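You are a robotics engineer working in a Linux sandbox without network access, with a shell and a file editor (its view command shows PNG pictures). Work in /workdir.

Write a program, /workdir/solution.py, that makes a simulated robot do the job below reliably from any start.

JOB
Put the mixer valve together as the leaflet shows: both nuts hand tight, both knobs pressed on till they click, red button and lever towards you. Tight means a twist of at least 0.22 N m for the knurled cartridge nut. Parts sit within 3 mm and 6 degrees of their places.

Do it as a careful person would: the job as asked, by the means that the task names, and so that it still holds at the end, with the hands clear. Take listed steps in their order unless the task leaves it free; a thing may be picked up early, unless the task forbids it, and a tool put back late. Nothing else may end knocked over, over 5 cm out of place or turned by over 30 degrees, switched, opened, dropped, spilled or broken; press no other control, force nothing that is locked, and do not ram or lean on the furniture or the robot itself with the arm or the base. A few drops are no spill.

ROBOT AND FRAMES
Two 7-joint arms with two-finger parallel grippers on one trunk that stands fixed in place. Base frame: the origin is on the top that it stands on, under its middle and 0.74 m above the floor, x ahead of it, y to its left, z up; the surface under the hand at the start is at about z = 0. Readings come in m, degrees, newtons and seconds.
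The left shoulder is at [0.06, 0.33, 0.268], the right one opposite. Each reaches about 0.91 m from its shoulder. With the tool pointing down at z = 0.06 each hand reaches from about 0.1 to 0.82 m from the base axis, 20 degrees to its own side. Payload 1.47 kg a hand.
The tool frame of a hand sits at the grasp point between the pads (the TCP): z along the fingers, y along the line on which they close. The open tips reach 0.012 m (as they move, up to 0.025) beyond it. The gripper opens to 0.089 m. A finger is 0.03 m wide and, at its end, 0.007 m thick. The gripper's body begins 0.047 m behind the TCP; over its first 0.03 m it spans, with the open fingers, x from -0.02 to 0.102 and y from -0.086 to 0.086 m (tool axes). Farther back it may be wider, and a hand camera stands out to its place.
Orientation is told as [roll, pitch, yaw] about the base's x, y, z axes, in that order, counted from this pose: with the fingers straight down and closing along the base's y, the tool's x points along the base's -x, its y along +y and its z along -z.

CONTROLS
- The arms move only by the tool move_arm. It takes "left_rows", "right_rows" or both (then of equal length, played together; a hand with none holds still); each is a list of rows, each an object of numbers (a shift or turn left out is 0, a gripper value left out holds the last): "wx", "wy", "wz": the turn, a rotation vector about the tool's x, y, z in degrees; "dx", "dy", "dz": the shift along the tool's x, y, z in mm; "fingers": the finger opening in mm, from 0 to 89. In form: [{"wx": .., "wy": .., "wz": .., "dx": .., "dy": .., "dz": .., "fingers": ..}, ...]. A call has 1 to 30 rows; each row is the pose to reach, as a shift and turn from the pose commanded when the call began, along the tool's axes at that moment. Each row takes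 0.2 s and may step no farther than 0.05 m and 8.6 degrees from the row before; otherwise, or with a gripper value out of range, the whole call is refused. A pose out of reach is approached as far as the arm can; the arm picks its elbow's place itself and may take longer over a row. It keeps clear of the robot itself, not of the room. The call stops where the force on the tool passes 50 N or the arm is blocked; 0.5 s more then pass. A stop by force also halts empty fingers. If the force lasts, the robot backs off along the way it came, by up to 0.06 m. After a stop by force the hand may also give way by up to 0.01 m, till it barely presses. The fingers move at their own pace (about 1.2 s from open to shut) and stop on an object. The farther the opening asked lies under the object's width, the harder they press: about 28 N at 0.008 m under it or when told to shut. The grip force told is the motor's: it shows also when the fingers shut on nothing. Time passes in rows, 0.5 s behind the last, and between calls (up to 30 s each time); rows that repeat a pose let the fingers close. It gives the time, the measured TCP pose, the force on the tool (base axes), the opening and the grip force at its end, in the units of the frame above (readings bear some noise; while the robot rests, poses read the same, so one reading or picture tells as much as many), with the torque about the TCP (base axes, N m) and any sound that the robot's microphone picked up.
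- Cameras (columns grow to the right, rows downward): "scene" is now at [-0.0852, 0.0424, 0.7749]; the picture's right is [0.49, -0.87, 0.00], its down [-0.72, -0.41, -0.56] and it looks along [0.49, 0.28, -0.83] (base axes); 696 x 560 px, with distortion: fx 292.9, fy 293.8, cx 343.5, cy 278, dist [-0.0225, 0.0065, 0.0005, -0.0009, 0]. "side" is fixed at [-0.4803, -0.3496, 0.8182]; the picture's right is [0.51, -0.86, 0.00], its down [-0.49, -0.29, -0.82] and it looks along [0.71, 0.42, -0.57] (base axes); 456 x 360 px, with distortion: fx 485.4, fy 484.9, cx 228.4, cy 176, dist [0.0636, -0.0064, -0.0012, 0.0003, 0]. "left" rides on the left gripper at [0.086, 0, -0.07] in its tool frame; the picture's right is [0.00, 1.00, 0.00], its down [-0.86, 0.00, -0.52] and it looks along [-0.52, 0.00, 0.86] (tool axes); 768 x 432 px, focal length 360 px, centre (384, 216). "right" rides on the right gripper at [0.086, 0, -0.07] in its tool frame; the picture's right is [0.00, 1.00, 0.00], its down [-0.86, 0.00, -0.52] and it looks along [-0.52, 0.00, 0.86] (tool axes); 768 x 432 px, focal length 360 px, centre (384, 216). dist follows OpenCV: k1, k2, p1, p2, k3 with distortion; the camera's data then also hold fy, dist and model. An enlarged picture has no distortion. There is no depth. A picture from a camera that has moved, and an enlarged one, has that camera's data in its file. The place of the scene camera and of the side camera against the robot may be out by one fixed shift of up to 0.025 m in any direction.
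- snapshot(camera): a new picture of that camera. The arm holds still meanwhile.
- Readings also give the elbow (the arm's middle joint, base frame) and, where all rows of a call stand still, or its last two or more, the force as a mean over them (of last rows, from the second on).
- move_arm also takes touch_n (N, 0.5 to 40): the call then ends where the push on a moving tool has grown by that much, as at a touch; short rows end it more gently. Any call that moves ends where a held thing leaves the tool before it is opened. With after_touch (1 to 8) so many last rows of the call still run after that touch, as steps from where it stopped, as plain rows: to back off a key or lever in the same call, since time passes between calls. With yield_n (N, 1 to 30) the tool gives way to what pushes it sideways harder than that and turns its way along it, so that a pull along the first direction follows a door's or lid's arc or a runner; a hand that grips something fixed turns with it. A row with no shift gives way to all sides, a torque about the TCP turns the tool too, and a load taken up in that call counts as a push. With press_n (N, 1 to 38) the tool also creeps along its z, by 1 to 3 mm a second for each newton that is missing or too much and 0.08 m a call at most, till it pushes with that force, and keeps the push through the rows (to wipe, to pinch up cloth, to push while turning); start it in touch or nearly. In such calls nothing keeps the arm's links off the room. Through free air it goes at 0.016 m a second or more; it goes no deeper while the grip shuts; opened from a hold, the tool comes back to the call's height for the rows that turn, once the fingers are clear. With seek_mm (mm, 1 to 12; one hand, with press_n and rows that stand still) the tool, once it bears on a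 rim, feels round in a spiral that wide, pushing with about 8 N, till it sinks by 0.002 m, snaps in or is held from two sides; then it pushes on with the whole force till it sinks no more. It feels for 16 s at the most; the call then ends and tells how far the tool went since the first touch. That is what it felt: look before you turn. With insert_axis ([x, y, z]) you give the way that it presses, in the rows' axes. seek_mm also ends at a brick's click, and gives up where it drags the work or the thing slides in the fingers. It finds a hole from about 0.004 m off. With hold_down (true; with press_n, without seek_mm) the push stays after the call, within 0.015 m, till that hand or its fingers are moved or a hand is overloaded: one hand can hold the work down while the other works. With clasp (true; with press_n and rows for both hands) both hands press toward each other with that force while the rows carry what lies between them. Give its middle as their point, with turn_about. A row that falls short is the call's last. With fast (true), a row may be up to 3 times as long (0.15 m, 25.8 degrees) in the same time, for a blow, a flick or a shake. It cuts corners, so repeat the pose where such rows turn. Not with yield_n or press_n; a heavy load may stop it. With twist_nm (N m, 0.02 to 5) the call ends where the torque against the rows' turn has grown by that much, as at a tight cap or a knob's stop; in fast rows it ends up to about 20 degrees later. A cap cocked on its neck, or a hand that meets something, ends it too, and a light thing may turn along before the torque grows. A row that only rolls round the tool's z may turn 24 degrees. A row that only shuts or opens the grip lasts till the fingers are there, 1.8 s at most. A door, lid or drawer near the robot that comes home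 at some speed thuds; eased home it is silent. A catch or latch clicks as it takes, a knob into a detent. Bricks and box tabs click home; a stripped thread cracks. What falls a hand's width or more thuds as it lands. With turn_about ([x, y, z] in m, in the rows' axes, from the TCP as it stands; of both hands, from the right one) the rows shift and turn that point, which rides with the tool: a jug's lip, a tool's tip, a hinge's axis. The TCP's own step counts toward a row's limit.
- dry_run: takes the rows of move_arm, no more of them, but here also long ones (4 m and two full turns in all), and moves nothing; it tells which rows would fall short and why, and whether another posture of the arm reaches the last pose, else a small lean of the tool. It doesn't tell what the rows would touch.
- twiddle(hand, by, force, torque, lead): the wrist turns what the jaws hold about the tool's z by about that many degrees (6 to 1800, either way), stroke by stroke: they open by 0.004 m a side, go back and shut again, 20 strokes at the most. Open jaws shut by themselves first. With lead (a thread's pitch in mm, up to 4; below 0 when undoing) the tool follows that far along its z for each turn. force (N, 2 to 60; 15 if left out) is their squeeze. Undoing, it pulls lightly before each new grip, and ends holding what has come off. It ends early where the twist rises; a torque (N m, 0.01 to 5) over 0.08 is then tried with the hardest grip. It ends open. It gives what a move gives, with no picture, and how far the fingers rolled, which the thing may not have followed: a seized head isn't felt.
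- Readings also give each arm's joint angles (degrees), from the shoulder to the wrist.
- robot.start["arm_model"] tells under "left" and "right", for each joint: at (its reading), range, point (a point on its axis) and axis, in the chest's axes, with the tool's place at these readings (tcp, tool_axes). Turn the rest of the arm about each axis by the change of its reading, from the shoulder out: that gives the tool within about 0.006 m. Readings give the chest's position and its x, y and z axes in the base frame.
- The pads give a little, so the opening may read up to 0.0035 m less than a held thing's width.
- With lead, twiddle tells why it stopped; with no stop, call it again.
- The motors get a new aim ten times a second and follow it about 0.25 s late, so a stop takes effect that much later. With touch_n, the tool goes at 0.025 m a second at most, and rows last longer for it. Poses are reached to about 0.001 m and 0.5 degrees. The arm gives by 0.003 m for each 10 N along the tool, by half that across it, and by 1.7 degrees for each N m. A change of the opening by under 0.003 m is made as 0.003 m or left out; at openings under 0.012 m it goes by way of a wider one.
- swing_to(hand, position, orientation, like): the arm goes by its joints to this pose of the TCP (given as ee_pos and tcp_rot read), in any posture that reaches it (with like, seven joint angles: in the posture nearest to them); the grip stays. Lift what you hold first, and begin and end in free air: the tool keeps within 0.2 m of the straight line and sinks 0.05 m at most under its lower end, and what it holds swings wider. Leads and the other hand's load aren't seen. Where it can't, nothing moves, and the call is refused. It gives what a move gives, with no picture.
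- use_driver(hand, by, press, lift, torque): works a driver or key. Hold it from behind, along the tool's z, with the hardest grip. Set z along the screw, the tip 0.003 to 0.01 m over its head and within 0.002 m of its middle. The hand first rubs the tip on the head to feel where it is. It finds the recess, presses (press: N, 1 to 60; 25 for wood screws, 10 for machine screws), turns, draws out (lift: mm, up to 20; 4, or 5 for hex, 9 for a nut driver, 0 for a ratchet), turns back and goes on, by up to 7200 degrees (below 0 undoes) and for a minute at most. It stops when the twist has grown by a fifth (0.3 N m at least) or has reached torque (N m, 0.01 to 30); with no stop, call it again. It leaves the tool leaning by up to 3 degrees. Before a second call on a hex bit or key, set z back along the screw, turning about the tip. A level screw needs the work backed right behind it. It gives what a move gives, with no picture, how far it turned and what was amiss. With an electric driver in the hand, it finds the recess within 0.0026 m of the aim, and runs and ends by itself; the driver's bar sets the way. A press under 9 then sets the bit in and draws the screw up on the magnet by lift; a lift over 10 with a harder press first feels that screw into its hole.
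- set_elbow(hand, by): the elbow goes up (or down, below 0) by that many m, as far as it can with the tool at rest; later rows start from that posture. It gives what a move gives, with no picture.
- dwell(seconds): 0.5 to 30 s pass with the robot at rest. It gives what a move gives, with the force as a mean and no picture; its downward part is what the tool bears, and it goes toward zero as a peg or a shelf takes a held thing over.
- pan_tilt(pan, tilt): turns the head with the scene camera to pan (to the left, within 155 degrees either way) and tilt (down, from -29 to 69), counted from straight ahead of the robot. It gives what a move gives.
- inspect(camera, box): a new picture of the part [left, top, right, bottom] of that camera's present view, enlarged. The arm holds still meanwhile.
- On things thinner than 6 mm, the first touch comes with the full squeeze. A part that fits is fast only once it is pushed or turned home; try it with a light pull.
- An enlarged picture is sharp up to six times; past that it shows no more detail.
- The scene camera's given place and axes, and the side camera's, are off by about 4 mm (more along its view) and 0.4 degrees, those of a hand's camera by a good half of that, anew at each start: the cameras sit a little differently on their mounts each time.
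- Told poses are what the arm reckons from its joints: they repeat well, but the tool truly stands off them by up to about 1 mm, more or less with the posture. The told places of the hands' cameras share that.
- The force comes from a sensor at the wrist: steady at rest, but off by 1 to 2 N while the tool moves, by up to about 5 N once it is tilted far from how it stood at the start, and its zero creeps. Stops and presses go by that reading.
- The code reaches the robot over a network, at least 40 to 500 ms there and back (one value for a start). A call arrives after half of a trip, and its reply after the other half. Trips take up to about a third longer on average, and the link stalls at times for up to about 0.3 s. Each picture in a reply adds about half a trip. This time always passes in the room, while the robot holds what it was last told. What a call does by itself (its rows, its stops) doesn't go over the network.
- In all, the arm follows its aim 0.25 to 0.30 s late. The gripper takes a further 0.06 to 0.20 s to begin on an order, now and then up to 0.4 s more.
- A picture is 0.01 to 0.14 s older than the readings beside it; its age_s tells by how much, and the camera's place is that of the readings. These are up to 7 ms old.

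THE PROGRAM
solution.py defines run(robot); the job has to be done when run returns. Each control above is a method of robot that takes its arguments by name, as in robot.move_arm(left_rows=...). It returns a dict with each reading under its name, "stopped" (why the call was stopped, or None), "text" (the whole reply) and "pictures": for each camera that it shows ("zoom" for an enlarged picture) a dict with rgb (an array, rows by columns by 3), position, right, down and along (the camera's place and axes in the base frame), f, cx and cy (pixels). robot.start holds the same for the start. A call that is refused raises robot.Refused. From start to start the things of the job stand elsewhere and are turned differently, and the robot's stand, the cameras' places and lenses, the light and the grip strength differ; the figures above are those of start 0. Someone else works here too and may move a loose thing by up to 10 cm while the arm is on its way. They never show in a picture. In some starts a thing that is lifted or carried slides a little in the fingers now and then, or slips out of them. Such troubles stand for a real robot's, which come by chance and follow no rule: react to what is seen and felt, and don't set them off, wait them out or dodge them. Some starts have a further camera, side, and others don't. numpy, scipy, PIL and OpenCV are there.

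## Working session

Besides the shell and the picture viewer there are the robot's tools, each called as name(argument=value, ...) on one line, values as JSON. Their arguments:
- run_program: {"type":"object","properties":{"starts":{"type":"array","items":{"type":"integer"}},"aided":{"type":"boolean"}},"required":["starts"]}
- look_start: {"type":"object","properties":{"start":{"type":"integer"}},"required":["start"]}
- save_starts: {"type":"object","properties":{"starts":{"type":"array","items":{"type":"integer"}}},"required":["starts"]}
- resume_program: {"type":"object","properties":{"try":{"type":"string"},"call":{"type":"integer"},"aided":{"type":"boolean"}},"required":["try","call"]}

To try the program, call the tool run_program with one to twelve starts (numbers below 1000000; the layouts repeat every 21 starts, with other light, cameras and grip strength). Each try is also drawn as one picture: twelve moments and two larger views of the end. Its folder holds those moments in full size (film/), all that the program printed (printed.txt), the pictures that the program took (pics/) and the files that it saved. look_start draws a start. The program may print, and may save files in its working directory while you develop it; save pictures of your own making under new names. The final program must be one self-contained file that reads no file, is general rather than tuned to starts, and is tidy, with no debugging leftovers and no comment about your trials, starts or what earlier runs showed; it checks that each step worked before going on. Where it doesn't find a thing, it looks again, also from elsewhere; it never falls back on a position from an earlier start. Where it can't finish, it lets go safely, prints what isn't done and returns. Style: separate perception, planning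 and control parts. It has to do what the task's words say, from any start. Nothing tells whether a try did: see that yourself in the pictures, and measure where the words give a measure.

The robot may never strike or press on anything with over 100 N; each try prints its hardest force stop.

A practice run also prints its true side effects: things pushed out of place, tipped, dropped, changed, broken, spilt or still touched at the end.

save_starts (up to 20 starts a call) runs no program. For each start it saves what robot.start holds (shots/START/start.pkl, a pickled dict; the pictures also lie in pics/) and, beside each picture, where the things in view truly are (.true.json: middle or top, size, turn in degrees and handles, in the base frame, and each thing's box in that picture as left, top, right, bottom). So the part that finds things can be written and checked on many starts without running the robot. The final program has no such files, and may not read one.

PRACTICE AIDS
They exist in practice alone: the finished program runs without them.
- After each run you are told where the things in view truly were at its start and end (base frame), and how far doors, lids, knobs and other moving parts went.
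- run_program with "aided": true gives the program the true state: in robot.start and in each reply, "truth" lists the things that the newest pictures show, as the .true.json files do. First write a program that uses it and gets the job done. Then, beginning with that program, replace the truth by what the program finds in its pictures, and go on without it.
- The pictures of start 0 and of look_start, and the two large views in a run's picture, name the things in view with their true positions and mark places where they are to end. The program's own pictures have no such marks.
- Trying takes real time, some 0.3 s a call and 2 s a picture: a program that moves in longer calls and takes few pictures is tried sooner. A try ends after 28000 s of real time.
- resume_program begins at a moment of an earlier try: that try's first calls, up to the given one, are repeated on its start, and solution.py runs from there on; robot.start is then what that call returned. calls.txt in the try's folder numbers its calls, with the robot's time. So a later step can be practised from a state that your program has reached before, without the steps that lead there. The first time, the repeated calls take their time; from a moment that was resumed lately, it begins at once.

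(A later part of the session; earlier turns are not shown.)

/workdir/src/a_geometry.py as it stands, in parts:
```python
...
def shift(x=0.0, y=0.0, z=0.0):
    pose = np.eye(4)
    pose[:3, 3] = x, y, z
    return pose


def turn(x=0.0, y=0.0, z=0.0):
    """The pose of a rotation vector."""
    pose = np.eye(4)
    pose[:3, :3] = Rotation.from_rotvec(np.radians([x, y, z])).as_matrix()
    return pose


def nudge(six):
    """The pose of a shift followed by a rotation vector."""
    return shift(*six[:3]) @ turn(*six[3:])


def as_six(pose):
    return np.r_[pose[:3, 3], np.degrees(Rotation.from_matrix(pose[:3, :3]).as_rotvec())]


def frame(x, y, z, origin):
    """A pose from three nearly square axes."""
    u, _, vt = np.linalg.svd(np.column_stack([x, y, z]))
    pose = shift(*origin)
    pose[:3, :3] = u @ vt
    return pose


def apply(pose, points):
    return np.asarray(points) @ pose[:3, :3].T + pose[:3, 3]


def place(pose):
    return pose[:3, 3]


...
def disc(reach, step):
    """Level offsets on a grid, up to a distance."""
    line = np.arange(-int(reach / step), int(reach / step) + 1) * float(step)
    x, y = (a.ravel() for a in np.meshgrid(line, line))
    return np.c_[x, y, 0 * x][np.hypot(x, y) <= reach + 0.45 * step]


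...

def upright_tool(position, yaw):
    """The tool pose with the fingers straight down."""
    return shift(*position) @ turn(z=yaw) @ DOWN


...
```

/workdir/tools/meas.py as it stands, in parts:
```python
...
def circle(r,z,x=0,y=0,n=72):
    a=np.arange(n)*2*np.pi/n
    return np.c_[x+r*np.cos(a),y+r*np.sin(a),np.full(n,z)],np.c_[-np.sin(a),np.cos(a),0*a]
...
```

View /tmp/m1.png

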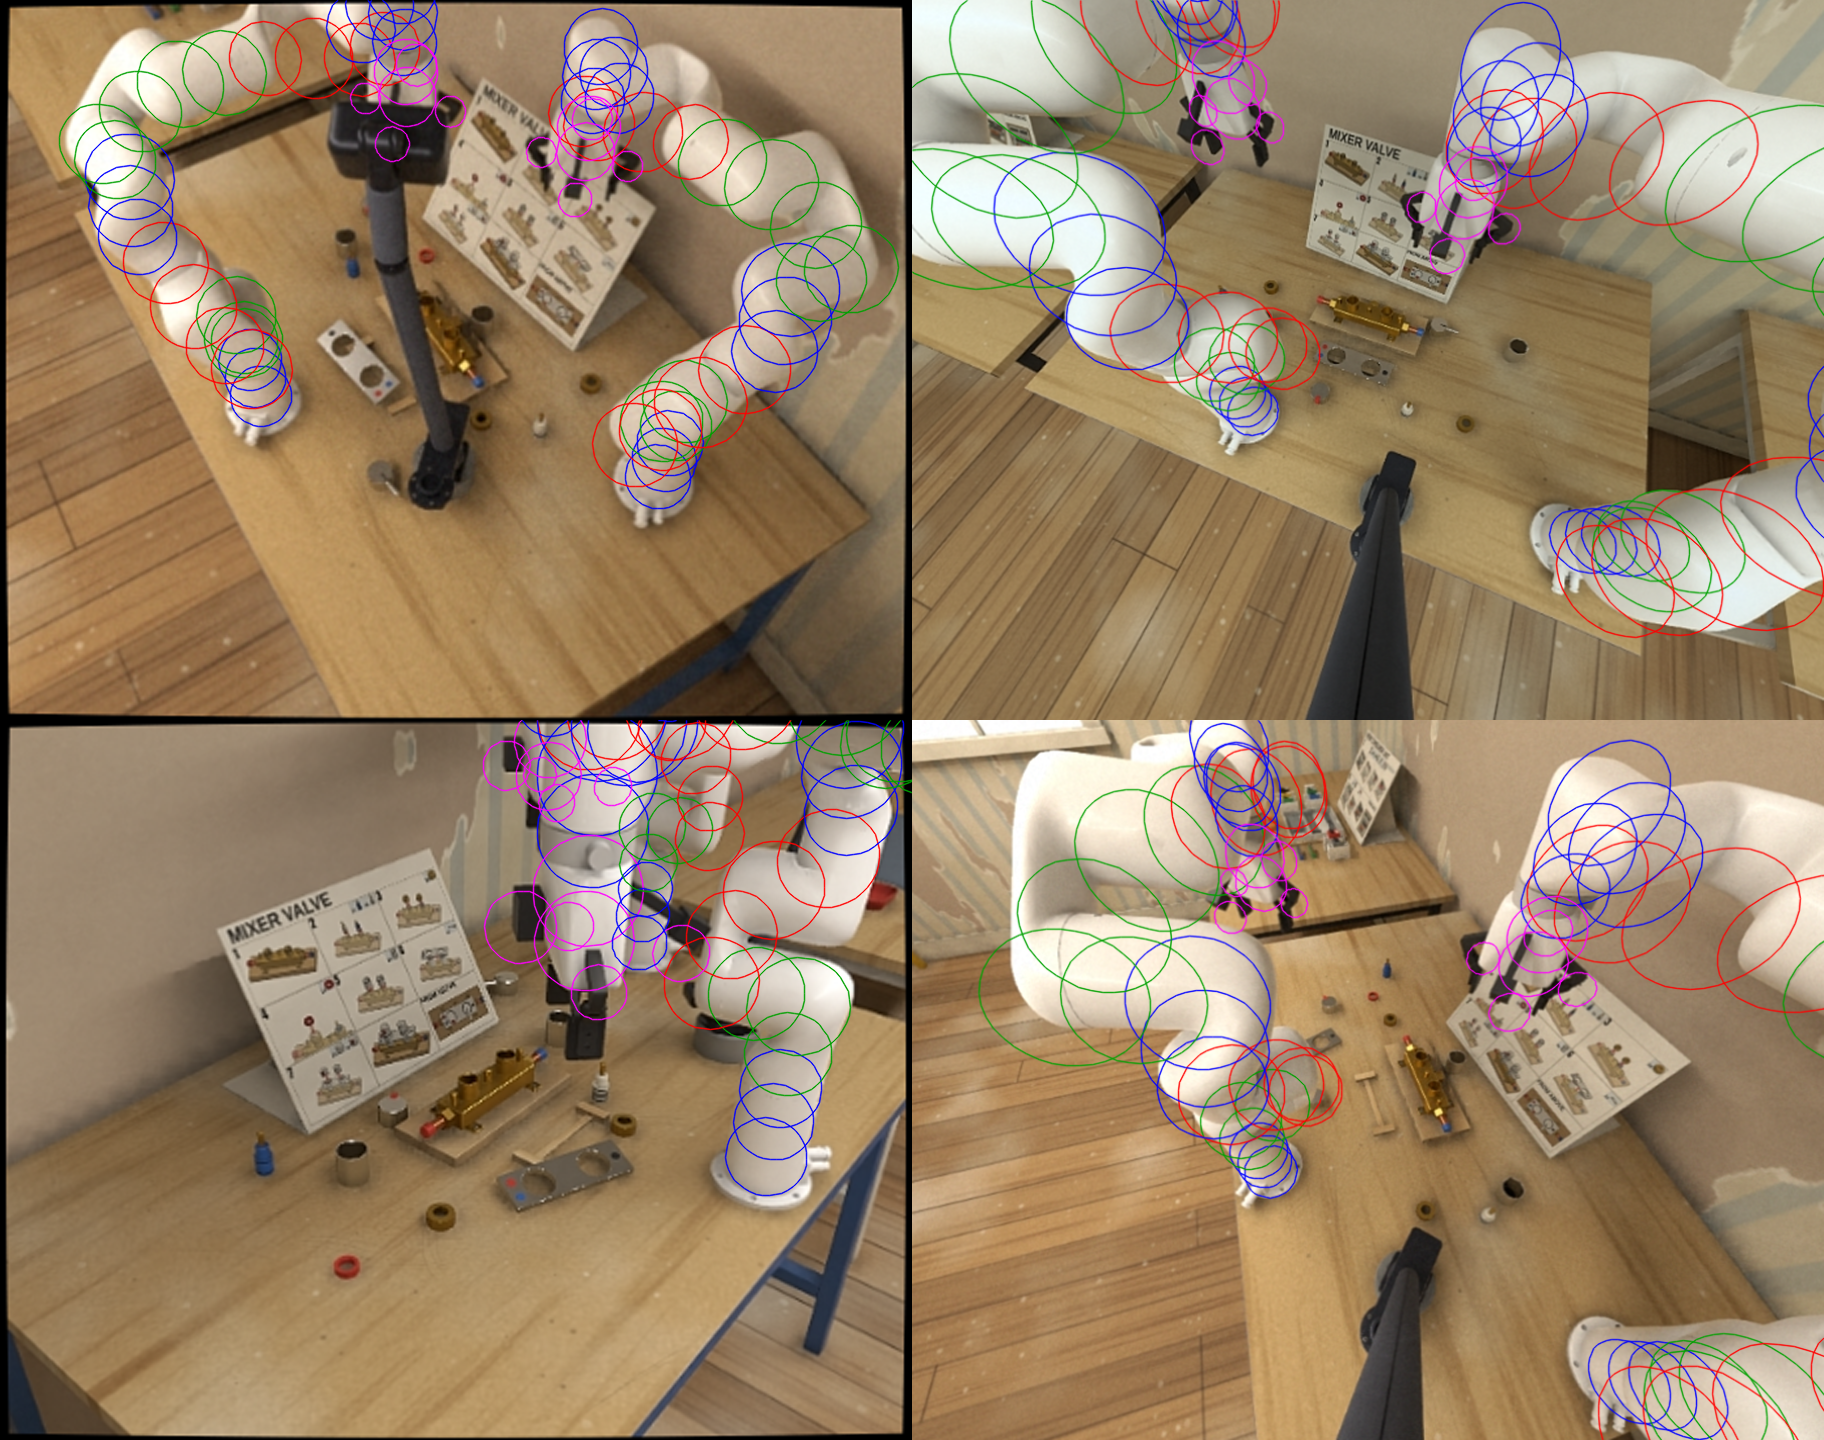

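```bash
cd /workdir/src && cat > b_shapes.py <<'EOF'
# =============================================================================
# Shapes of the valve and its parts
# =============================================================================

RED, BLUE, BRASS, GREY, DARK, ANY = range(6)
LIFT_OFF = 0.15  # sight lines start this far outside a surface


def ring_points(radius, count):
    """Points on a level circle, with the outward and the forward direction at each."""
    angle = (np.arange(count) + 0.5) * 2 * np.pi / count
    out = np.c_[np.cos(angle), np.sin(angle), np.zeros(count)]
    return radius * out, out, np.cross(UP, out)


def spread(start, end, spacing):
    """Points along a line, clear of its ends."""
    count = max(1, round(norm(np.subtract(end, start)) / spacing))
    return np.linspace(start, end, 2 * count + 1)[1::2]


def rows_of(*columns):
    """A table with one row for each point of the first column."""
    return np.column_stack([np.broadcast_to(c, (len(columns[0]), np.shape(c)[-1])) for c in columns])


class Lathe:
    """A body of revolution. Its profile lists (radius, height, paint of the face that follows),
    outward along the foot, up the outside and inward along the top."""

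    def __init__(self, *profile, pose=shift()):
        self.pose = pose
        self.corners = np.array([corner[:2] for corner in profile], float)
        self.paints = [corner[2] for corner in profile]
        self.ends = np.roll(self.corners, -1, axis=0)
        run = self.ends - self.corners
        self.normals = run[:, ::-1] * [1, -1] / norm(run, axis=1)[:, None]
        self.radius, top = self.corners.max(0)
        self.low = np.array([-self.radius, -self.radius, self.corners[:, 1].min()])
        self.high = np.array([self.radius, self.radius, top])
        cells = (self.corners - [0, self.low[2]]) * 20
        self.section = np.zeros(cells.max(0).astype(int)[::-1] + 3, np.uint8)
        cv2.fillPoly(self.section, [np.round(cells + [0, 1]).astype(np.int32)], 1)

    def contains(self, p):
        row = np.clip((p[..., 2] - self.low[2]) * 20 + 1.5, 0, self.section.shape[0] - 1)
        column = np.minimum(np.hypot(p[..., 0], p[..., 1]) * 20 + 0.5, self.section.shape[1] - 1)
        return self.section[row.astype(int), column.astype(int)] > 0

    def distance(self, p):
        radial = np.hypot(p[..., 0], p[..., 1]) - self.radius
        axial = np.maximum(self.low[2] - p[..., 2], p[..., 2] - self.high[2])
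        return np.minimum(np.maximum(radial, axial), 0) + np.hypot(np.maximum(radial, 0), np.maximum(axial, 0))

    def creases(self, spacing):
        for (radius, z), (nr, nz) in zip(self.corners, self.normals + np.roll(self.normals, 1, axis=0)):
            if radius > 0:
                points, out, forward = ring_points(radius, max(10, round(6.3 * radius / spacing)))
                yield rows_of(points + z * UP, (nr * out + nz * UP) / np.hypot(nr, nz), forward)

    def outlines(self, eye, spacing):
        level = np.hypot(eye[0], eye[1])
        for (r0, z0), (r1, z1) in zip(self.corners, self.ends):
            if r0 == r1 and z1 - z0 > 3 and level > r0:
                for side in (-1, 1):
                    angle = np.arctan2(eye[1], eye[0]) + side * np.arccos(r0 / level)
                    out = np.array([np.cos(angle), np.sin(angle), 0])
                    yield rows_of(spread(r0 * out + z0 * UP, r0 * out + z1 * UP, spacing), out, UP)

    def skin(self, spacing):
        for start, end, (nr, nz), paint in zip(self.corners, self.ends, self.normals, self.paints):
            for radius, z in spread(start, end, spacing) if paint != ANY else ():
                points, out, _ = ring_points(radius, max(4, round(6.3 * radius / spacing)))
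                yield rows_of(points + z * UP, nr * out + nz * UP, [paint])


def rod(radius, bottom, top, paint, pose=shift()):
    return Lathe((0, bottom, paint), (radius, bottom, paint), (radius, top, paint), (0, top, ANY), pose=pose)


class Block:
    """A box, perhaps with upright holes (x, y, radius)."""

    def __init__(self, low, high, paint=ANY, sides=None, holes=(), pose=shift()):
        self.low, self.high = np.array(low, float), np.array(high, float)
        self.paints = [paint if sides is None else sides] * 2 + [paint]
        self.holes, self.pose = holes, pose

    def in_hole(self, p, margin=0.0):
        found = np.zeros(p.shape[:-1], bool)
        for x, y, radius in self.holes:
            found |= np.hypot(p[..., 0] - x, p[..., 1] - y) < radius + margin
        return found

    def contains(self, p):
        return ((p > self.low) & (p < self.high)).all(-1) & ~self.in_hole(p)

    def distance(self, p):
        gap = np.maximum(self.low - p, p - self.high)
        return np.minimum(gap.max(-1), 0) + norm(np.maximum(gap, 0), axis=-1)

    def creases(self, spacing):
        for axis, signs in itertools.product(range(3), itertools.product((-1, 1), repeat=2)):
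            out, forward = np.insert(signs, axis, 0), np.eye(3)[axis]
            start, end = np.where(out > 0, self.high, self.low), np.where(out < 0, self.low, self.high)
            if norm(end - start) > 2:
                yield rows_of(spread(start, end, spacing), out / np.sqrt(2), forward)
        for (x, y, radius), (z, side) in itertools.product(self.holes, ((self.low[2], -1), (self.high[2], 1))):
            points, out, forward = ring_points(radius, round(6.3 * radius / spacing))
            yield rows_of(points + [x, y, z], (side * UP - out) / np.sqrt(2), forward)

    def outlines(self, eye, spacing):
        return ()

    def skin(self, spacing):
        for axis, (corner, side) in itertools.product(range(3), ((self.low, -1), (self.high, 1))):
            if self.paints[axis] != ANY:
                lines = [[corner[k]] if k == axis else spread(self.low[k], self.high[k], spacing) for k in range(3)]
                points = np.array(list(itertools.product(*lines)))
                yield rows_of(points[~self.in_hole(points, 1)], side * np.eye(3)[axis], [self.paints[axis]])


def moved_rows(pose, table):
    """Rows of point, outward direction and forward direction or paint, in another frame."""
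    table = table.copy()
    table[:, :3] = apply(pose, table[:, :3])
    for k in range(3, table.shape[1] - 2, 3):
        table[:, k:k + 3] = table[:, k:k + 3] @ pose[:3, :3].T
    return table


class Body:
    """A rigid thing made of lathes and blocks."""

    def __init__(self, *pieces, spacing=1.5):
        self.pieces, self.spacing = pieces, spacing
        self.backs = [inv(piece.pose) for piece in pieces]
        corners = np.vstack([apply(p.pose, list(itertools.product(*zip(p.low, p.high)))) for p in pieces])
        self.low, self.high = corners.min(0), corners.max(0)
        self.middle = (self.low + self.high) / 2
        self.size = norm(self.high - self.low) / 2

    def contains(self, points):
        return np.any([p.contains(apply(back, points)) for p, back in zip(self.pieces, self.backs)], axis=0)

    def distance(self, points):
        return np.min([p.distance(apply(back, points)) for p, back in zip(self.pieces, self.backs)], axis=0)

    @cached_property
    def creases(self):
        table = np.vstack([moved_rows(p.pose, rows) for p in self.pieces for rows in p.creases(self.spacing)])
        return table[~self.contains(table[:, :3] + LIFT_OFF * table[:, 3:6])]

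    @cached_property
    def skin(self):
        """Painted points; a later piece covers an earlier one."""
        table = np.zeros((0, 7))
        for piece, back in zip(self.pieces, self.backs):
            table = table[~piece.contains(apply(back, table[:, :3] - LIFT_OFF * table[:, 3:6]))]
            table = np.vstack([table] + [moved_rows(piece.pose, rows) for rows in piece.skin(2 * self.spacing)])
        return table

    def blocks(self, points, eye):
        """Whether the body stands between each point and the eye."""
        way = eye - points
        way /= norm(way, axis=1)[:, None]
        steps = np.cumsum(np.linspace(0.4, 3.0, 48))
        return self.contains(points[:, None] + way[:, None] * steps[:, None]).any(1)

    def in_sight(self, table, eye):
        return table[~self.blocks(table[:, :3] + LIFT_OFF * table[:, 3:6], eye)]

    def edges_from(self, eye, most=10000):
        outlines = [moved_rows(p.pose, rows) for p, back in zip(self.pieces, self.backs)
                    for rows in p.outlines(apply(back, eye), self.spacing)]
        table = np.vstack([self.creases] + outlines)
        return self.in_sight(table[::1 + len(table) // most], eye)

    def skin_from(self, eye, most):
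        way = eye - self.skin[:, :3]
        table = self.skin[(way * self.skin[:, 3:6]).sum(1) > 0.2 * norm(way, axis=1)]
        groups = [table[table[:, 6] == paint] for paint in range(ANY)]
        return self.in_sight(np.vstack([group[::1 + len(group) // most] for group in groups]), eye)


def cartridge_body(paint, band):
    return Body(Lathe((0, 0, paint), (12, 0, paint), (12, 3.3, ANY), (12, 5.3, band), (12, 20.4, ANY),
                      (12, 22.4, paint), (12, 26.5, paint), (9, 26.5, paint), (9, 41.2, paint),
                      (8.1, 43, paint), (0, 43, ANY)),
                Lathe((0, 42, ANY), (4, 42, BRASS), (4, 62, BRASS), (3, 63, BRASS), (0, 63, ANY)))


def knob_body(*marks):
    return Body(Lathe((0, 0, ANY), (20.7, 0, ANY), (20.7, 27.4, ANY), (19.5, 29, GREY), (0, 29, ANY)), *marks)


WHITE_CARTRIDGE = cartridge_body(GREY, ANY)
BLUE_CARTRIDGE = cartridge_body(BLUE, BLUE)
NUT = Body(Lathe((15.2, 0, BRASS), (17.7, 0, BRASS), (17.7, 14.5, BRASS), (16.9, 16, BRASS),
                 (9.35, 16, BRASS), (9.35, 9.5, ANY), (15.2, 9.5, ANY)))
STOP_RING = Body(Lathe((10.25, 0, RED), (14.7, 0, RED), (14.7, 9, RED), (10.25, 9, RED),
                       (9.25, 7.5, RED), (9.25, 1.6, RED)))
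SLEEVE = Body(Lathe((18.5, 0, ANY), (21, 0, ANY), (21, 45, GREY), (18.5, 45, DARK)))
FACE_PLATE = Body(Block((-88, -28, 0), (88, 28, 8), GREY, ANY, holes=[(-42, 0, 21.9), (42, 0, 21.9)]),
                  rod(5.9, 7.6, 8, DARK, shift(76)), rod(5.9, 7.6, 8, RED, shift(-76, 12)),
                  rod(5.9, 7.6, 8, BLUE, shift(-76, -12)), spacing=2.0)
TEMPERATURE_KNOB = knob_body(Block((-5, -26, 17), (5, -13, 31), RED))
LEVER_KNOB = knob_body(Block((-1.2, -19, 28.6), (1.2, -4, 29), DARK),
                       rod(4, 19, 48, GREY, shift(z=22) @ turn(x=90)))

BORE_X = 42.0
BOSS = ((12.25, 47, ANY), (15, 47, BRASS), (15, 73, BRASS), (13.5, 73, BRASS), (12.25, 71.7, BRASS))
POST = ((0, 47, ANY), (5, 47, BRASS), (5, 67, BRASS), (3.9, 68, BRASS), (0, 68, ANY))
VALVE = Body(Block((-134, -55, 0), (134, 55, 16)), Block((-81, -22, 16), (81, 22, 48), BRASS),
             *[Lathe(*BOSS, pose=shift(x)) for x in (-BORE_X, BORE_X)],
             *[Lathe(*POST, pose=shift(x)) for x in (-75, 0, 75)],
             *[rod(4, 16, 23, ANY, shift(x, y)) for x in (-68, 68) for y in (-34, 34)],
             *[rod(radius, near, far, paint, shift(z=33) @ turn(y=90 * side))
               for side, cap in ((-1, RED), (1, BLUE))
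               for radius, near, far, paint in ((7.5, 81, 118, ANY), (8.3, 118, 132, cap))], spacing=2.0)
LEAFLET = Body(Block((-210, 0, -2), (210, 300, 0), GREY, ANY, pose=shift(y=-96) @ turn(x=62)), spacing=8.0)

EOF
cat > c_vision.py <<'EOF'
# =============================================================================
# Perception: pictures and model matching
# =============================================================================


def ramp(values, zero, one):
    return np.clip((values - zero) / (one - zero), 0, 1)


def tones(rgb):
    """Redness, yellowness and lightness, on a logarithmic scale."""
    r, g, b = np.moveaxis(np.log(rgb.astype(np.float32) + 12), -1, 0)
    return np.stack([r - g, g - b, (r + g) / 2], axis=-1)


class View:
    """A picture with its pinhole camera. `wood` holds the bench's tones in that camera."""

    def __init__(self, rgb, pose, focal, centre, wood):
        self.rgb, self.pose, self.focal, self.centre, self.wood = rgb, pose, focal, np.asarray(centre), wood
        self.eye = place(pose)
        self.extent = np.array(rgb.shape[1::-1])

    def posed(self, pose):
        return View(self.rgb, pose, self.focal, self.centre, self.wood)

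    def pixels(self, seen):
        """Where points of the camera's frame fall in the picture."""
        return seen[..., :2] / np.maximum(seen[..., 2:], 1) * self.focal + self.centre

    def project(self, points):
        return self.pixels(apply(inv(self.pose), points))

    def covers(self, pixels, border=2):
        return ((pixels > border) & (pixels < self.extent - border)).all(-1)

    def density(self, point):
        """Pixels per mm at a point."""
        return self.focal / max(apply(inv(self.pose), point)[2], 1)

    def near(self, point, radius, grain):
        """The picture as a camera at the same spot would take it, aimed at a point, at `grain` mm a pixel."""
        ahead = (point - self.eye) / norm(point - self.eye)
        down = np.cross(ahead, self.pose[:3, 0])
        pose = frame(np.cross(down, ahead), down, ahead, self.eye)
        finer = int(np.clip(np.ceil(self.density(point) * grain - 0.2), 1, 4))
        half, focal = int(radius / grain) + 4, norm(point - self.eye) / grain
        rays = np.array([[1, 0, 0.5 - half * finer], [0, 1, 0.5 - half * finer], [0, 0, focal * finer]])
        lens = np.array([[self.focal, 0, self.centre[0] - 0.5], [0, self.focal, self.centre[1] - 0.5], [0, 0, 1]])
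        rgb = cv2.warpPerspective(self.rgb, lens @ self.pose[:3, :3].T @ pose[:3, :3] @ rays, (2 * half * finer,) * 2,
                                  flags=cv2.INTER_LINEAR | cv2.WARP_INVERSE_MAP, borderValue=(0, 0, 0))
        rgb = cv2.resize(rgb, (2 * half, 2 * half), interpolation=cv2.INTER_AREA)
        return View(rgb, pose, focal, (half, half), self.wood)

    def sample(self, points):
        """The colours at a grid of points; black where the picture ends."""
        pixels = (self.project(points) - 0.5).astype(np.float32)
        return cv2.remap(self.rgb, pixels[..., 0], pixels[..., 1], cv2.INTER_LINEAR)

    @cached_property
    def smooth(self):
        return cv2.GaussianBlur(np.log(self.rgb.astype(np.float32) + 20), (0, 0), 1.0)

    @cached_property
    def edges(self):
        """Edge strength from 0 to 1, as a complex number whose phase is twice the edge's direction."""
        shades = cv2.GaussianBlur(tones(self.rgb), (0, 0), 0.8) * np.float32([1.5, 1.5, 1])
        slope = (cv2.Scharr(shades, -1, 1, 0) + 1j * cv2.Scharr(shades, -1, 0, 1)) / 32
        square = (slope * slope).sum(-1)
        known = cv2.erode(self.rgb.any(-1).astype(np.uint8), np.ones((5, 5), np.uint8))
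        return (known * square / (abs(square) + 0.04 ** 2)).astype(np.complex64)

    @cached_property
    def paints(self):
        return paint_maps(self.rgb, self.wood)


def paint_maps(rgb, wood):
    """How well each pixel fits each paint, from 0 to 1."""
    red, yellow, light = np.moveaxis(tones(rgb) - wood.astype(np.float32), -1, 0)
    warmth = yellow + red
    maps = [ramp(red - 0.3 * np.maximum(yellow, 0), 0.15, 0.4),
            ramp(-warmth, 0.75, 1.05),
            ramp(yellow, 0.1, 0.3) * ramp(red, 0.35, 0.2),
            ramp(-yellow, 0.04, 0.16) * ramp(-warmth, 1.05, 0.8) * ramp(red, 0.2, 0.05) * ramp(light, -1.2, -0.8),
            ramp(-light, 0.3, 0.8)]
    return np.array(maps) * rgb.any(-1)


def edge_points(view, body, pose, screens, most=10000):
    """The body's edges in sight, in its own frame. `screens` lists (body, pose) that may hide some."""
    return unscreened(view, body.edges_from(apply(inv(pose), view.eye), most), pose, screens)


def unscreened(view, table, pose, screens):
    for screen, screen_pose in screens:
        back = inv(screen_pose)
        table = table[~screen.blocks(apply(back @ pose, table[:, :3]), apply(back, view.eye))]
    return table


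def edge_normals(view, placement, table):
    """The pixels of edge points and the directions across the edges there."""
    pixels = view.pixels(apply(placement, table[:, :3]))
    along = view.pixels(apply(placement, table[:, :3] + 0.1 * table[:, 6:9])) - pixels
    return pixels, along[:, ::-1] * [1, -1] / (norm(along, axis=1)[:, None] + 1e-9)


def match(view, body, pose, offsets, screens=()):
    """How well the edges and the paints fit, each from 0 to 1, with the body shifted by each offset."""
    placement = inv(view.pose) @ pose
    moves = (offsets @ view.pose[:3, :3]).astype(np.float32)

    def cells(points):
        x, y, z = apply(placement, points).astype(np.float32).T[:, :, None] + moves.T[:, None]
        zoom = np.float32(view.focal) / np.maximum(z, 1)
        column = np.clip(x * zoom + np.float32(view.centre[0]), 0, int(view.extent[0]) - 1).astype(np.int32)
        row = np.clip(y * zoom + np.float32(view.centre[1]), 0, int(view.extent[1]) - 1).astype(np.int32)
        return row * int(view.extent[0]) + column

    edges = edge_points(view, body, pose, screens, 260)
    skin = unscreened(view, body.skin_from(apply(inv(pose), view.eye), 40), pose, screens)
    if len(edges) < 8 or len(skin) < 3:
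        return np.zeros((2, len(offsets)))
    across = edge_normals(view, placement, edges)[1] @ [1, -1j]
    edge_fit = ((across ** 2).astype(np.complex64) @ view.edges.ravel()[cells(edges[:, :3])]).real / len(edges)
    paint_fit, weights = 0, 0
    for paint in np.unique(skin[:, 6]).astype(int):
        points = skin[skin[:, 6] == paint, :3]
        weight = min(len(points), 12)
        paint_fit = paint_fit + weight * np.log(0.1 + 0.9 * view.paints[paint].ravel()[cells(points)].mean(0))
        weights += weight
    return np.array([np.maximum(edge_fit, 0), np.exp(paint_fit / weights)])


def best_match(view, body, poses, offsets, screens=()):
    """The best score over poses and offsets, and its pose."""
    best = (-1.0, None)
    for pose in poses:
        edge_fit, paint_fit = match(view, body, pose, offsets, screens)
        scores = np.sqrt((edge_fit + 0.02) * paint_fit)
        k = scores.argmax()
        if scores[k] > best[0]:
            best = (float(scores[k]), shift(*offsets[k]) @ pose)
    return best


def nearest_edges(view, pixels, normals, window):
    """How far off the strongest nearby edge lies along each normal, and its strength."""
    steps = np.arange(-window - 1, window + 1.01, 0.5)
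    profile = 0
    for side in (-1.5, 0, 1.5):
        start = pixels - 0.5 + side * normals[:, ::-1] * [-1, 1]
        grid = (start[:, None] + steps[:, None] * normals[:, None]).astype(np.float32)
        profile = profile + cv2.remap(view.smooth, grid[..., 0], grid[..., 1], cv2.INTER_LINEAR,
                                      borderMode=cv2.BORDER_REPLICATE) / 3
    slope = norm(profile[:, 2:] - profile[:, :-2], axis=2)
    before, here, after = slope[:, :-2], slope[:, 1:-1], slope[:, 2:]
    merit = np.sqrt(here) * ((here > before) & (here >= after)) * np.exp(-(steps[2:-2] / window) ** 2)
    pick = np.arange(len(pixels)), merit.argmax(1)
    bend = np.minimum(before[pick] - 2 * here[pick] + after[pick], -1e-9)
    found = merit[pick] > 0
    return (steps[2:-2][pick[1]] + 0.25 * (before[pick] - after[pick]) / bend) * found, here[pick] * found


def fit_edges(views, body, placement, sigma, screens=(), windows=(2.0, 1.2, 0.7, 0.45, 0.45)):
    """The parameters that lay the body's edges on those in the pictures.

    placement(x, view) gives the poses of the camera and of the body; sigma tells how far each
    parameter may stray from zero; windows are the search widths in mm, round by round.
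    """
    sigma = np.asarray(sigma, float)
    x = np.zeros(len(sigma))
    free = np.flatnonzero(sigma)
    tables = []
    for view in views:
        camera, pose = placement(x, view)
        tables.append(edge_points(view.posed(camera), body, pose, screens))

    def in_camera(x, view):
        camera, pose = placement(x, view)
        return inv(camera) @ pose

    for window in windows:
        slopes, gaps, weights, scales = [], [], [], []
        for view, table in zip(views, tables):
            seen = in_camera(x, view)
            pixels, normals = edge_normals(view, seen, table)
            inside = view.covers(pixels, 4)
            if inside.sum() < 8:
                continue
            points, pixels, normals = table[inside, :3], pixels[inside], normals[inside]
            width = max(1.5, window * view.focal / np.median(apply(seen, points)[:, 2]))
            gap, strength = nearest_edges(view, pixels, normals, width)
            moved = [view.pixels(apply(in_camera(x + 0.01 * np.eye(len(x))[k], view), points)) for k in free]
            slopes.append(np.column_stack([((m - pixels) * normals).sum(1) / 0.01 for m in moved]))
            gaps.append(gap)
            weights.append(ramp(strength, 0.008, 0.04) * min(1, 60 / len(gap)))
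            scales.append(np.full(len(gap), width / 3))
        if not gaps:
            break
        slope, gap, weight, scale = (np.concatenate(a) for a in (slopes, gaps, weights, scales))
        step, prior = np.zeros(len(free)), sigma[free] ** -2
        for _ in range(6):
            robust = weight / (scale ** 2 + (gap - slope @ step) ** 2)
            step = np.linalg.solve(slope.T * robust @ slope + np.diag(prior), slope.T @ (robust * gap) - prior * x[free])
        x[free] += step
    return x


def refine(view, body, pose, sigma, screens=(), axes=shift(), **options):
    """The body's pose after a fit; sigma holds shifts and turns about its middle, along the given axes."""
    pivot = shift(*apply(pose, body.middle) - place(axes)) @ axes

    def moved(x):
        return pivot @ nudge(x) @ inv(pivot) @ pose

    return moved(fit_edges([view], body, lambda x, _: (view.pose, moved(x)), sigma, screens, **options))

EOF
cat > /workdir/tools/dev.py <<'EOF'
import sys,json,glob,pickle,time,os
sys.path.insert(0,'/workdir')
src=''.join(open(f).read()+'\n' for f in sorted(glob.glob('/workdir/src/[a-z]_*.py'))).rstrip()+'\n'
if not os.path.exists('/workdir/main.py') or open('/workdir/main.py').read()!=src: open('/workdir/main.py','w').write(src)
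import main as M
from main import *
np.set_printoptions(precision=2,suppress=True,linewidth=220)
WOOD=np.array([.27,.42,4.95])
def load(f,wood=WOOD):
    j=json.load(open(f.replace('.png','.json')));rgb=cv2.imread(f)[:,:,::-1].copy()
    v=View(rgb,frame(j['right'],j['down'],j['along'],np.array(j['position'])*1000),j['f'],(j['cx'],j['cy']),wood);v.name=f;return v
def overlay(v,items,k=1,screens=()):
    im=cv2.resize(v.rgb[:,:,::-1],None,fx=k,fy=k,interpolation=cv2.INTER_CUBIC if k>1 else cv2.INTER_AREA)
    for it in items:
        b,p=it[:2];t=edge_points(v,b,p,screens)
        for u in v.project(apply(p,t[:,:3])):
            if abs(u).max()<1e4: cv2.circle(im,tuple(((u*k-.5)*16).astype(int).tolist()),12,it[3] if len(it)>3 else (0,255,0),-1,cv2.LINE_AA,4)
        if len(it)>2 and it[2]: cv2.putText(im,it[2],tuple(np.clip(v.project(place(p))*k+[8,-8],[0,14],1e4).astype(int).tolist()),0,.5,(255,255,0),1,cv2.LINE_AA)
    return im
def sheet(ims,cols,out='/tmp/m1.png'):
    h=max(i.shape[0] for i in ims);w=max(i.shape[1] for i in ims)
    ims=[cv2.copyMakeBorder(i,0,h-i.shape[0],0,w-i.shape[1],cv2.BORDER_CONSTANT) for i in ims]
    while len(ims)%cols: ims.append(ims[0]*0)
    cv2.imwrite(out,np.vstack([np.hstack(ims[i:i+cols]) for i in range(0,len(ims),cols)]))
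def truth(n):
    T={}
    for f in glob.glob(f'/workdir/shots/{n%21}/pics/*.true.json'):
        for t in json.load(open(f))['things']: T[(t['name'],tuple(t['centre']))]=t
    return list(T.values())
EOF
cat > /tmp/t1.py <<'EOF'
import sys;sys.path.insert(0,'/workdir/tools')
from dev import *
P='/workdir/runs/005_start0/pics/%03d_zoom.png'
sets=[(STOP_RING,(605,391),0,[5,10]),(BLUE_CARTRIDGE,(705,399),0,[13,18]),(TEMPERATURE_KNOB,(508.7,473),154,[24,26,29,31]),(NUT,(545,307),0,[35,40]),(FACE_PLATE,(355,444),-26,[46,48]),(LEVER_KNOB,(239.7,341),-168,[52,54,57]),(WHITE_CARTRIDGE,(178,-85),0,[62,66]),(SLEEVE,(241,-106),0,[69,73])]
ims=[]
for b,c,yaw,ns in sets:
    for n in ns:
        v=load(P%n);p=shift(*c)@turn(z=yaw);t=time.time()
        w=v.near(apply(p,b.middle),b.size+10,.7)
        s,p1=best_match(w,b,[p],disc(7,1));t1=time.time()
        p2=refine(v,b,p1,[3,3,2,.3,.3,3 if yaw else 0]);t2=time.time()
        print(n,round(s,2),match(w,b,p2,np.zeros((1,3))).ravel(),place(p1),as_six(p2),round(t1-t,3),round(t2-t1,3))
        ims.append(overlay(v,[(b,p2)])[:,60:-60])
sheet([cv2.resize(i,None,fx=.75,fy=.75,interpolation=cv2.INTER_AREA) for i in ims],4)
EOF
python /tmp/t1.py
```

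```text
5 0.94 [0.88 0.99] [606. 389.   0.] [605.85 389.31  -0.17   0.01   0.03   0.  ] 0.012 0.024
10 0.98 [0.95 1.  ] [607. 391.   0.] [607.71 390.43   0.01   0.07  -0.04   0.  ] 0.005 0.015
13 0.76 [0.85 0.72] [706. 399.   0.] [705.74 398.8   -2.14   0.05   0.03   0.  ] 0.013 0.016
18 0.78 [0.85 0.8 ] [705. 397.   0.] [706.53 397.08  -2.29  -0.1    0.07   0.  ] 0.008 0.017
24 0.76 [0.65 0.92] [509.7 471.    0. ] [510.12 471.45  -1.1   -0.    -0.16 152.32] 0.01 0.015
26 0.83 [0.71 1.  ] [509.7 471.    0. ] [509.92 471.12  -0.97  -0.06   0.04 153.62] 0.007 0.013
29 0.81 [0.71 0.91] [509.7 473.    0. ] [509.7  472.11  -1.12   0.4    0.36 156.06] 0.008 0.018
31 0.82 [0.71 0.94] [510.7 473.    0. ] [510.39 472.62  -1.04   0.32  -0.03 155.47] 0.008 0.014
35 0.95 [0.92 0.97] [547. 306.   0.] [547.12 306.48  -0.79  -0.     0.29   0.  ] 0.007 0.014
40 0.91 [0.87 0.97] [546. 305.   0.] [546.45 305.39  -0.94  -0.09  -0.23   0.  ] 0.006 0.016
46 0.8 [0.79 0.74] [356. 444.   0.] [356.51 443.71  -0.77  -0.15  -0.17 -26.5 ] 0.025 0.024
48 0.62 [0.72 0.49] [356. 444.   0.] [357.19 443.75  -0.56   0.02  -0.01 -26.56] 0.023 0.021
52 0.85 [0.76 0.82] [241.7 341.    0. ] [ 241.56  341.07   -0.84   -0.15    0.08 -168.53] 0.013 0.013
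54 0.5 [0.75 0.34] [241.7 340.    0. ] [ 241.79  340.09   -0.83   -0.25   -0.01 -167.8 ] 0.011 0.013
57 0.83 [0.73 0.88] [241.7 341.    0. ] [ 241.08  340.67   -1.46   -0.07   -0.09 -167.92] 0.009 0.013
62 0.7 [0.63 0.87] [177. -86.   0.] [177.   -83.54  -4.5    0.07   0.02   0.  ] 0.012 0.014
66 0.7 [0.62 0.81] [177. -85.   0.] [176.35 -83.3   -4.15   0.14   0.19   0.  ] 0.009 0.016
69 0.84 [0.74 0.98] [ 238. -107.    0.] [ 239.11 -105.7    -2.96    0.05   -0.02    0.  ] 0.009 0.013
73 0.83 [0.75 0.98] [ 238. -106.    0.] [ 238.88 -104.59   -2.75    0.17    0.07    0.  ] 0.007 0.013
```

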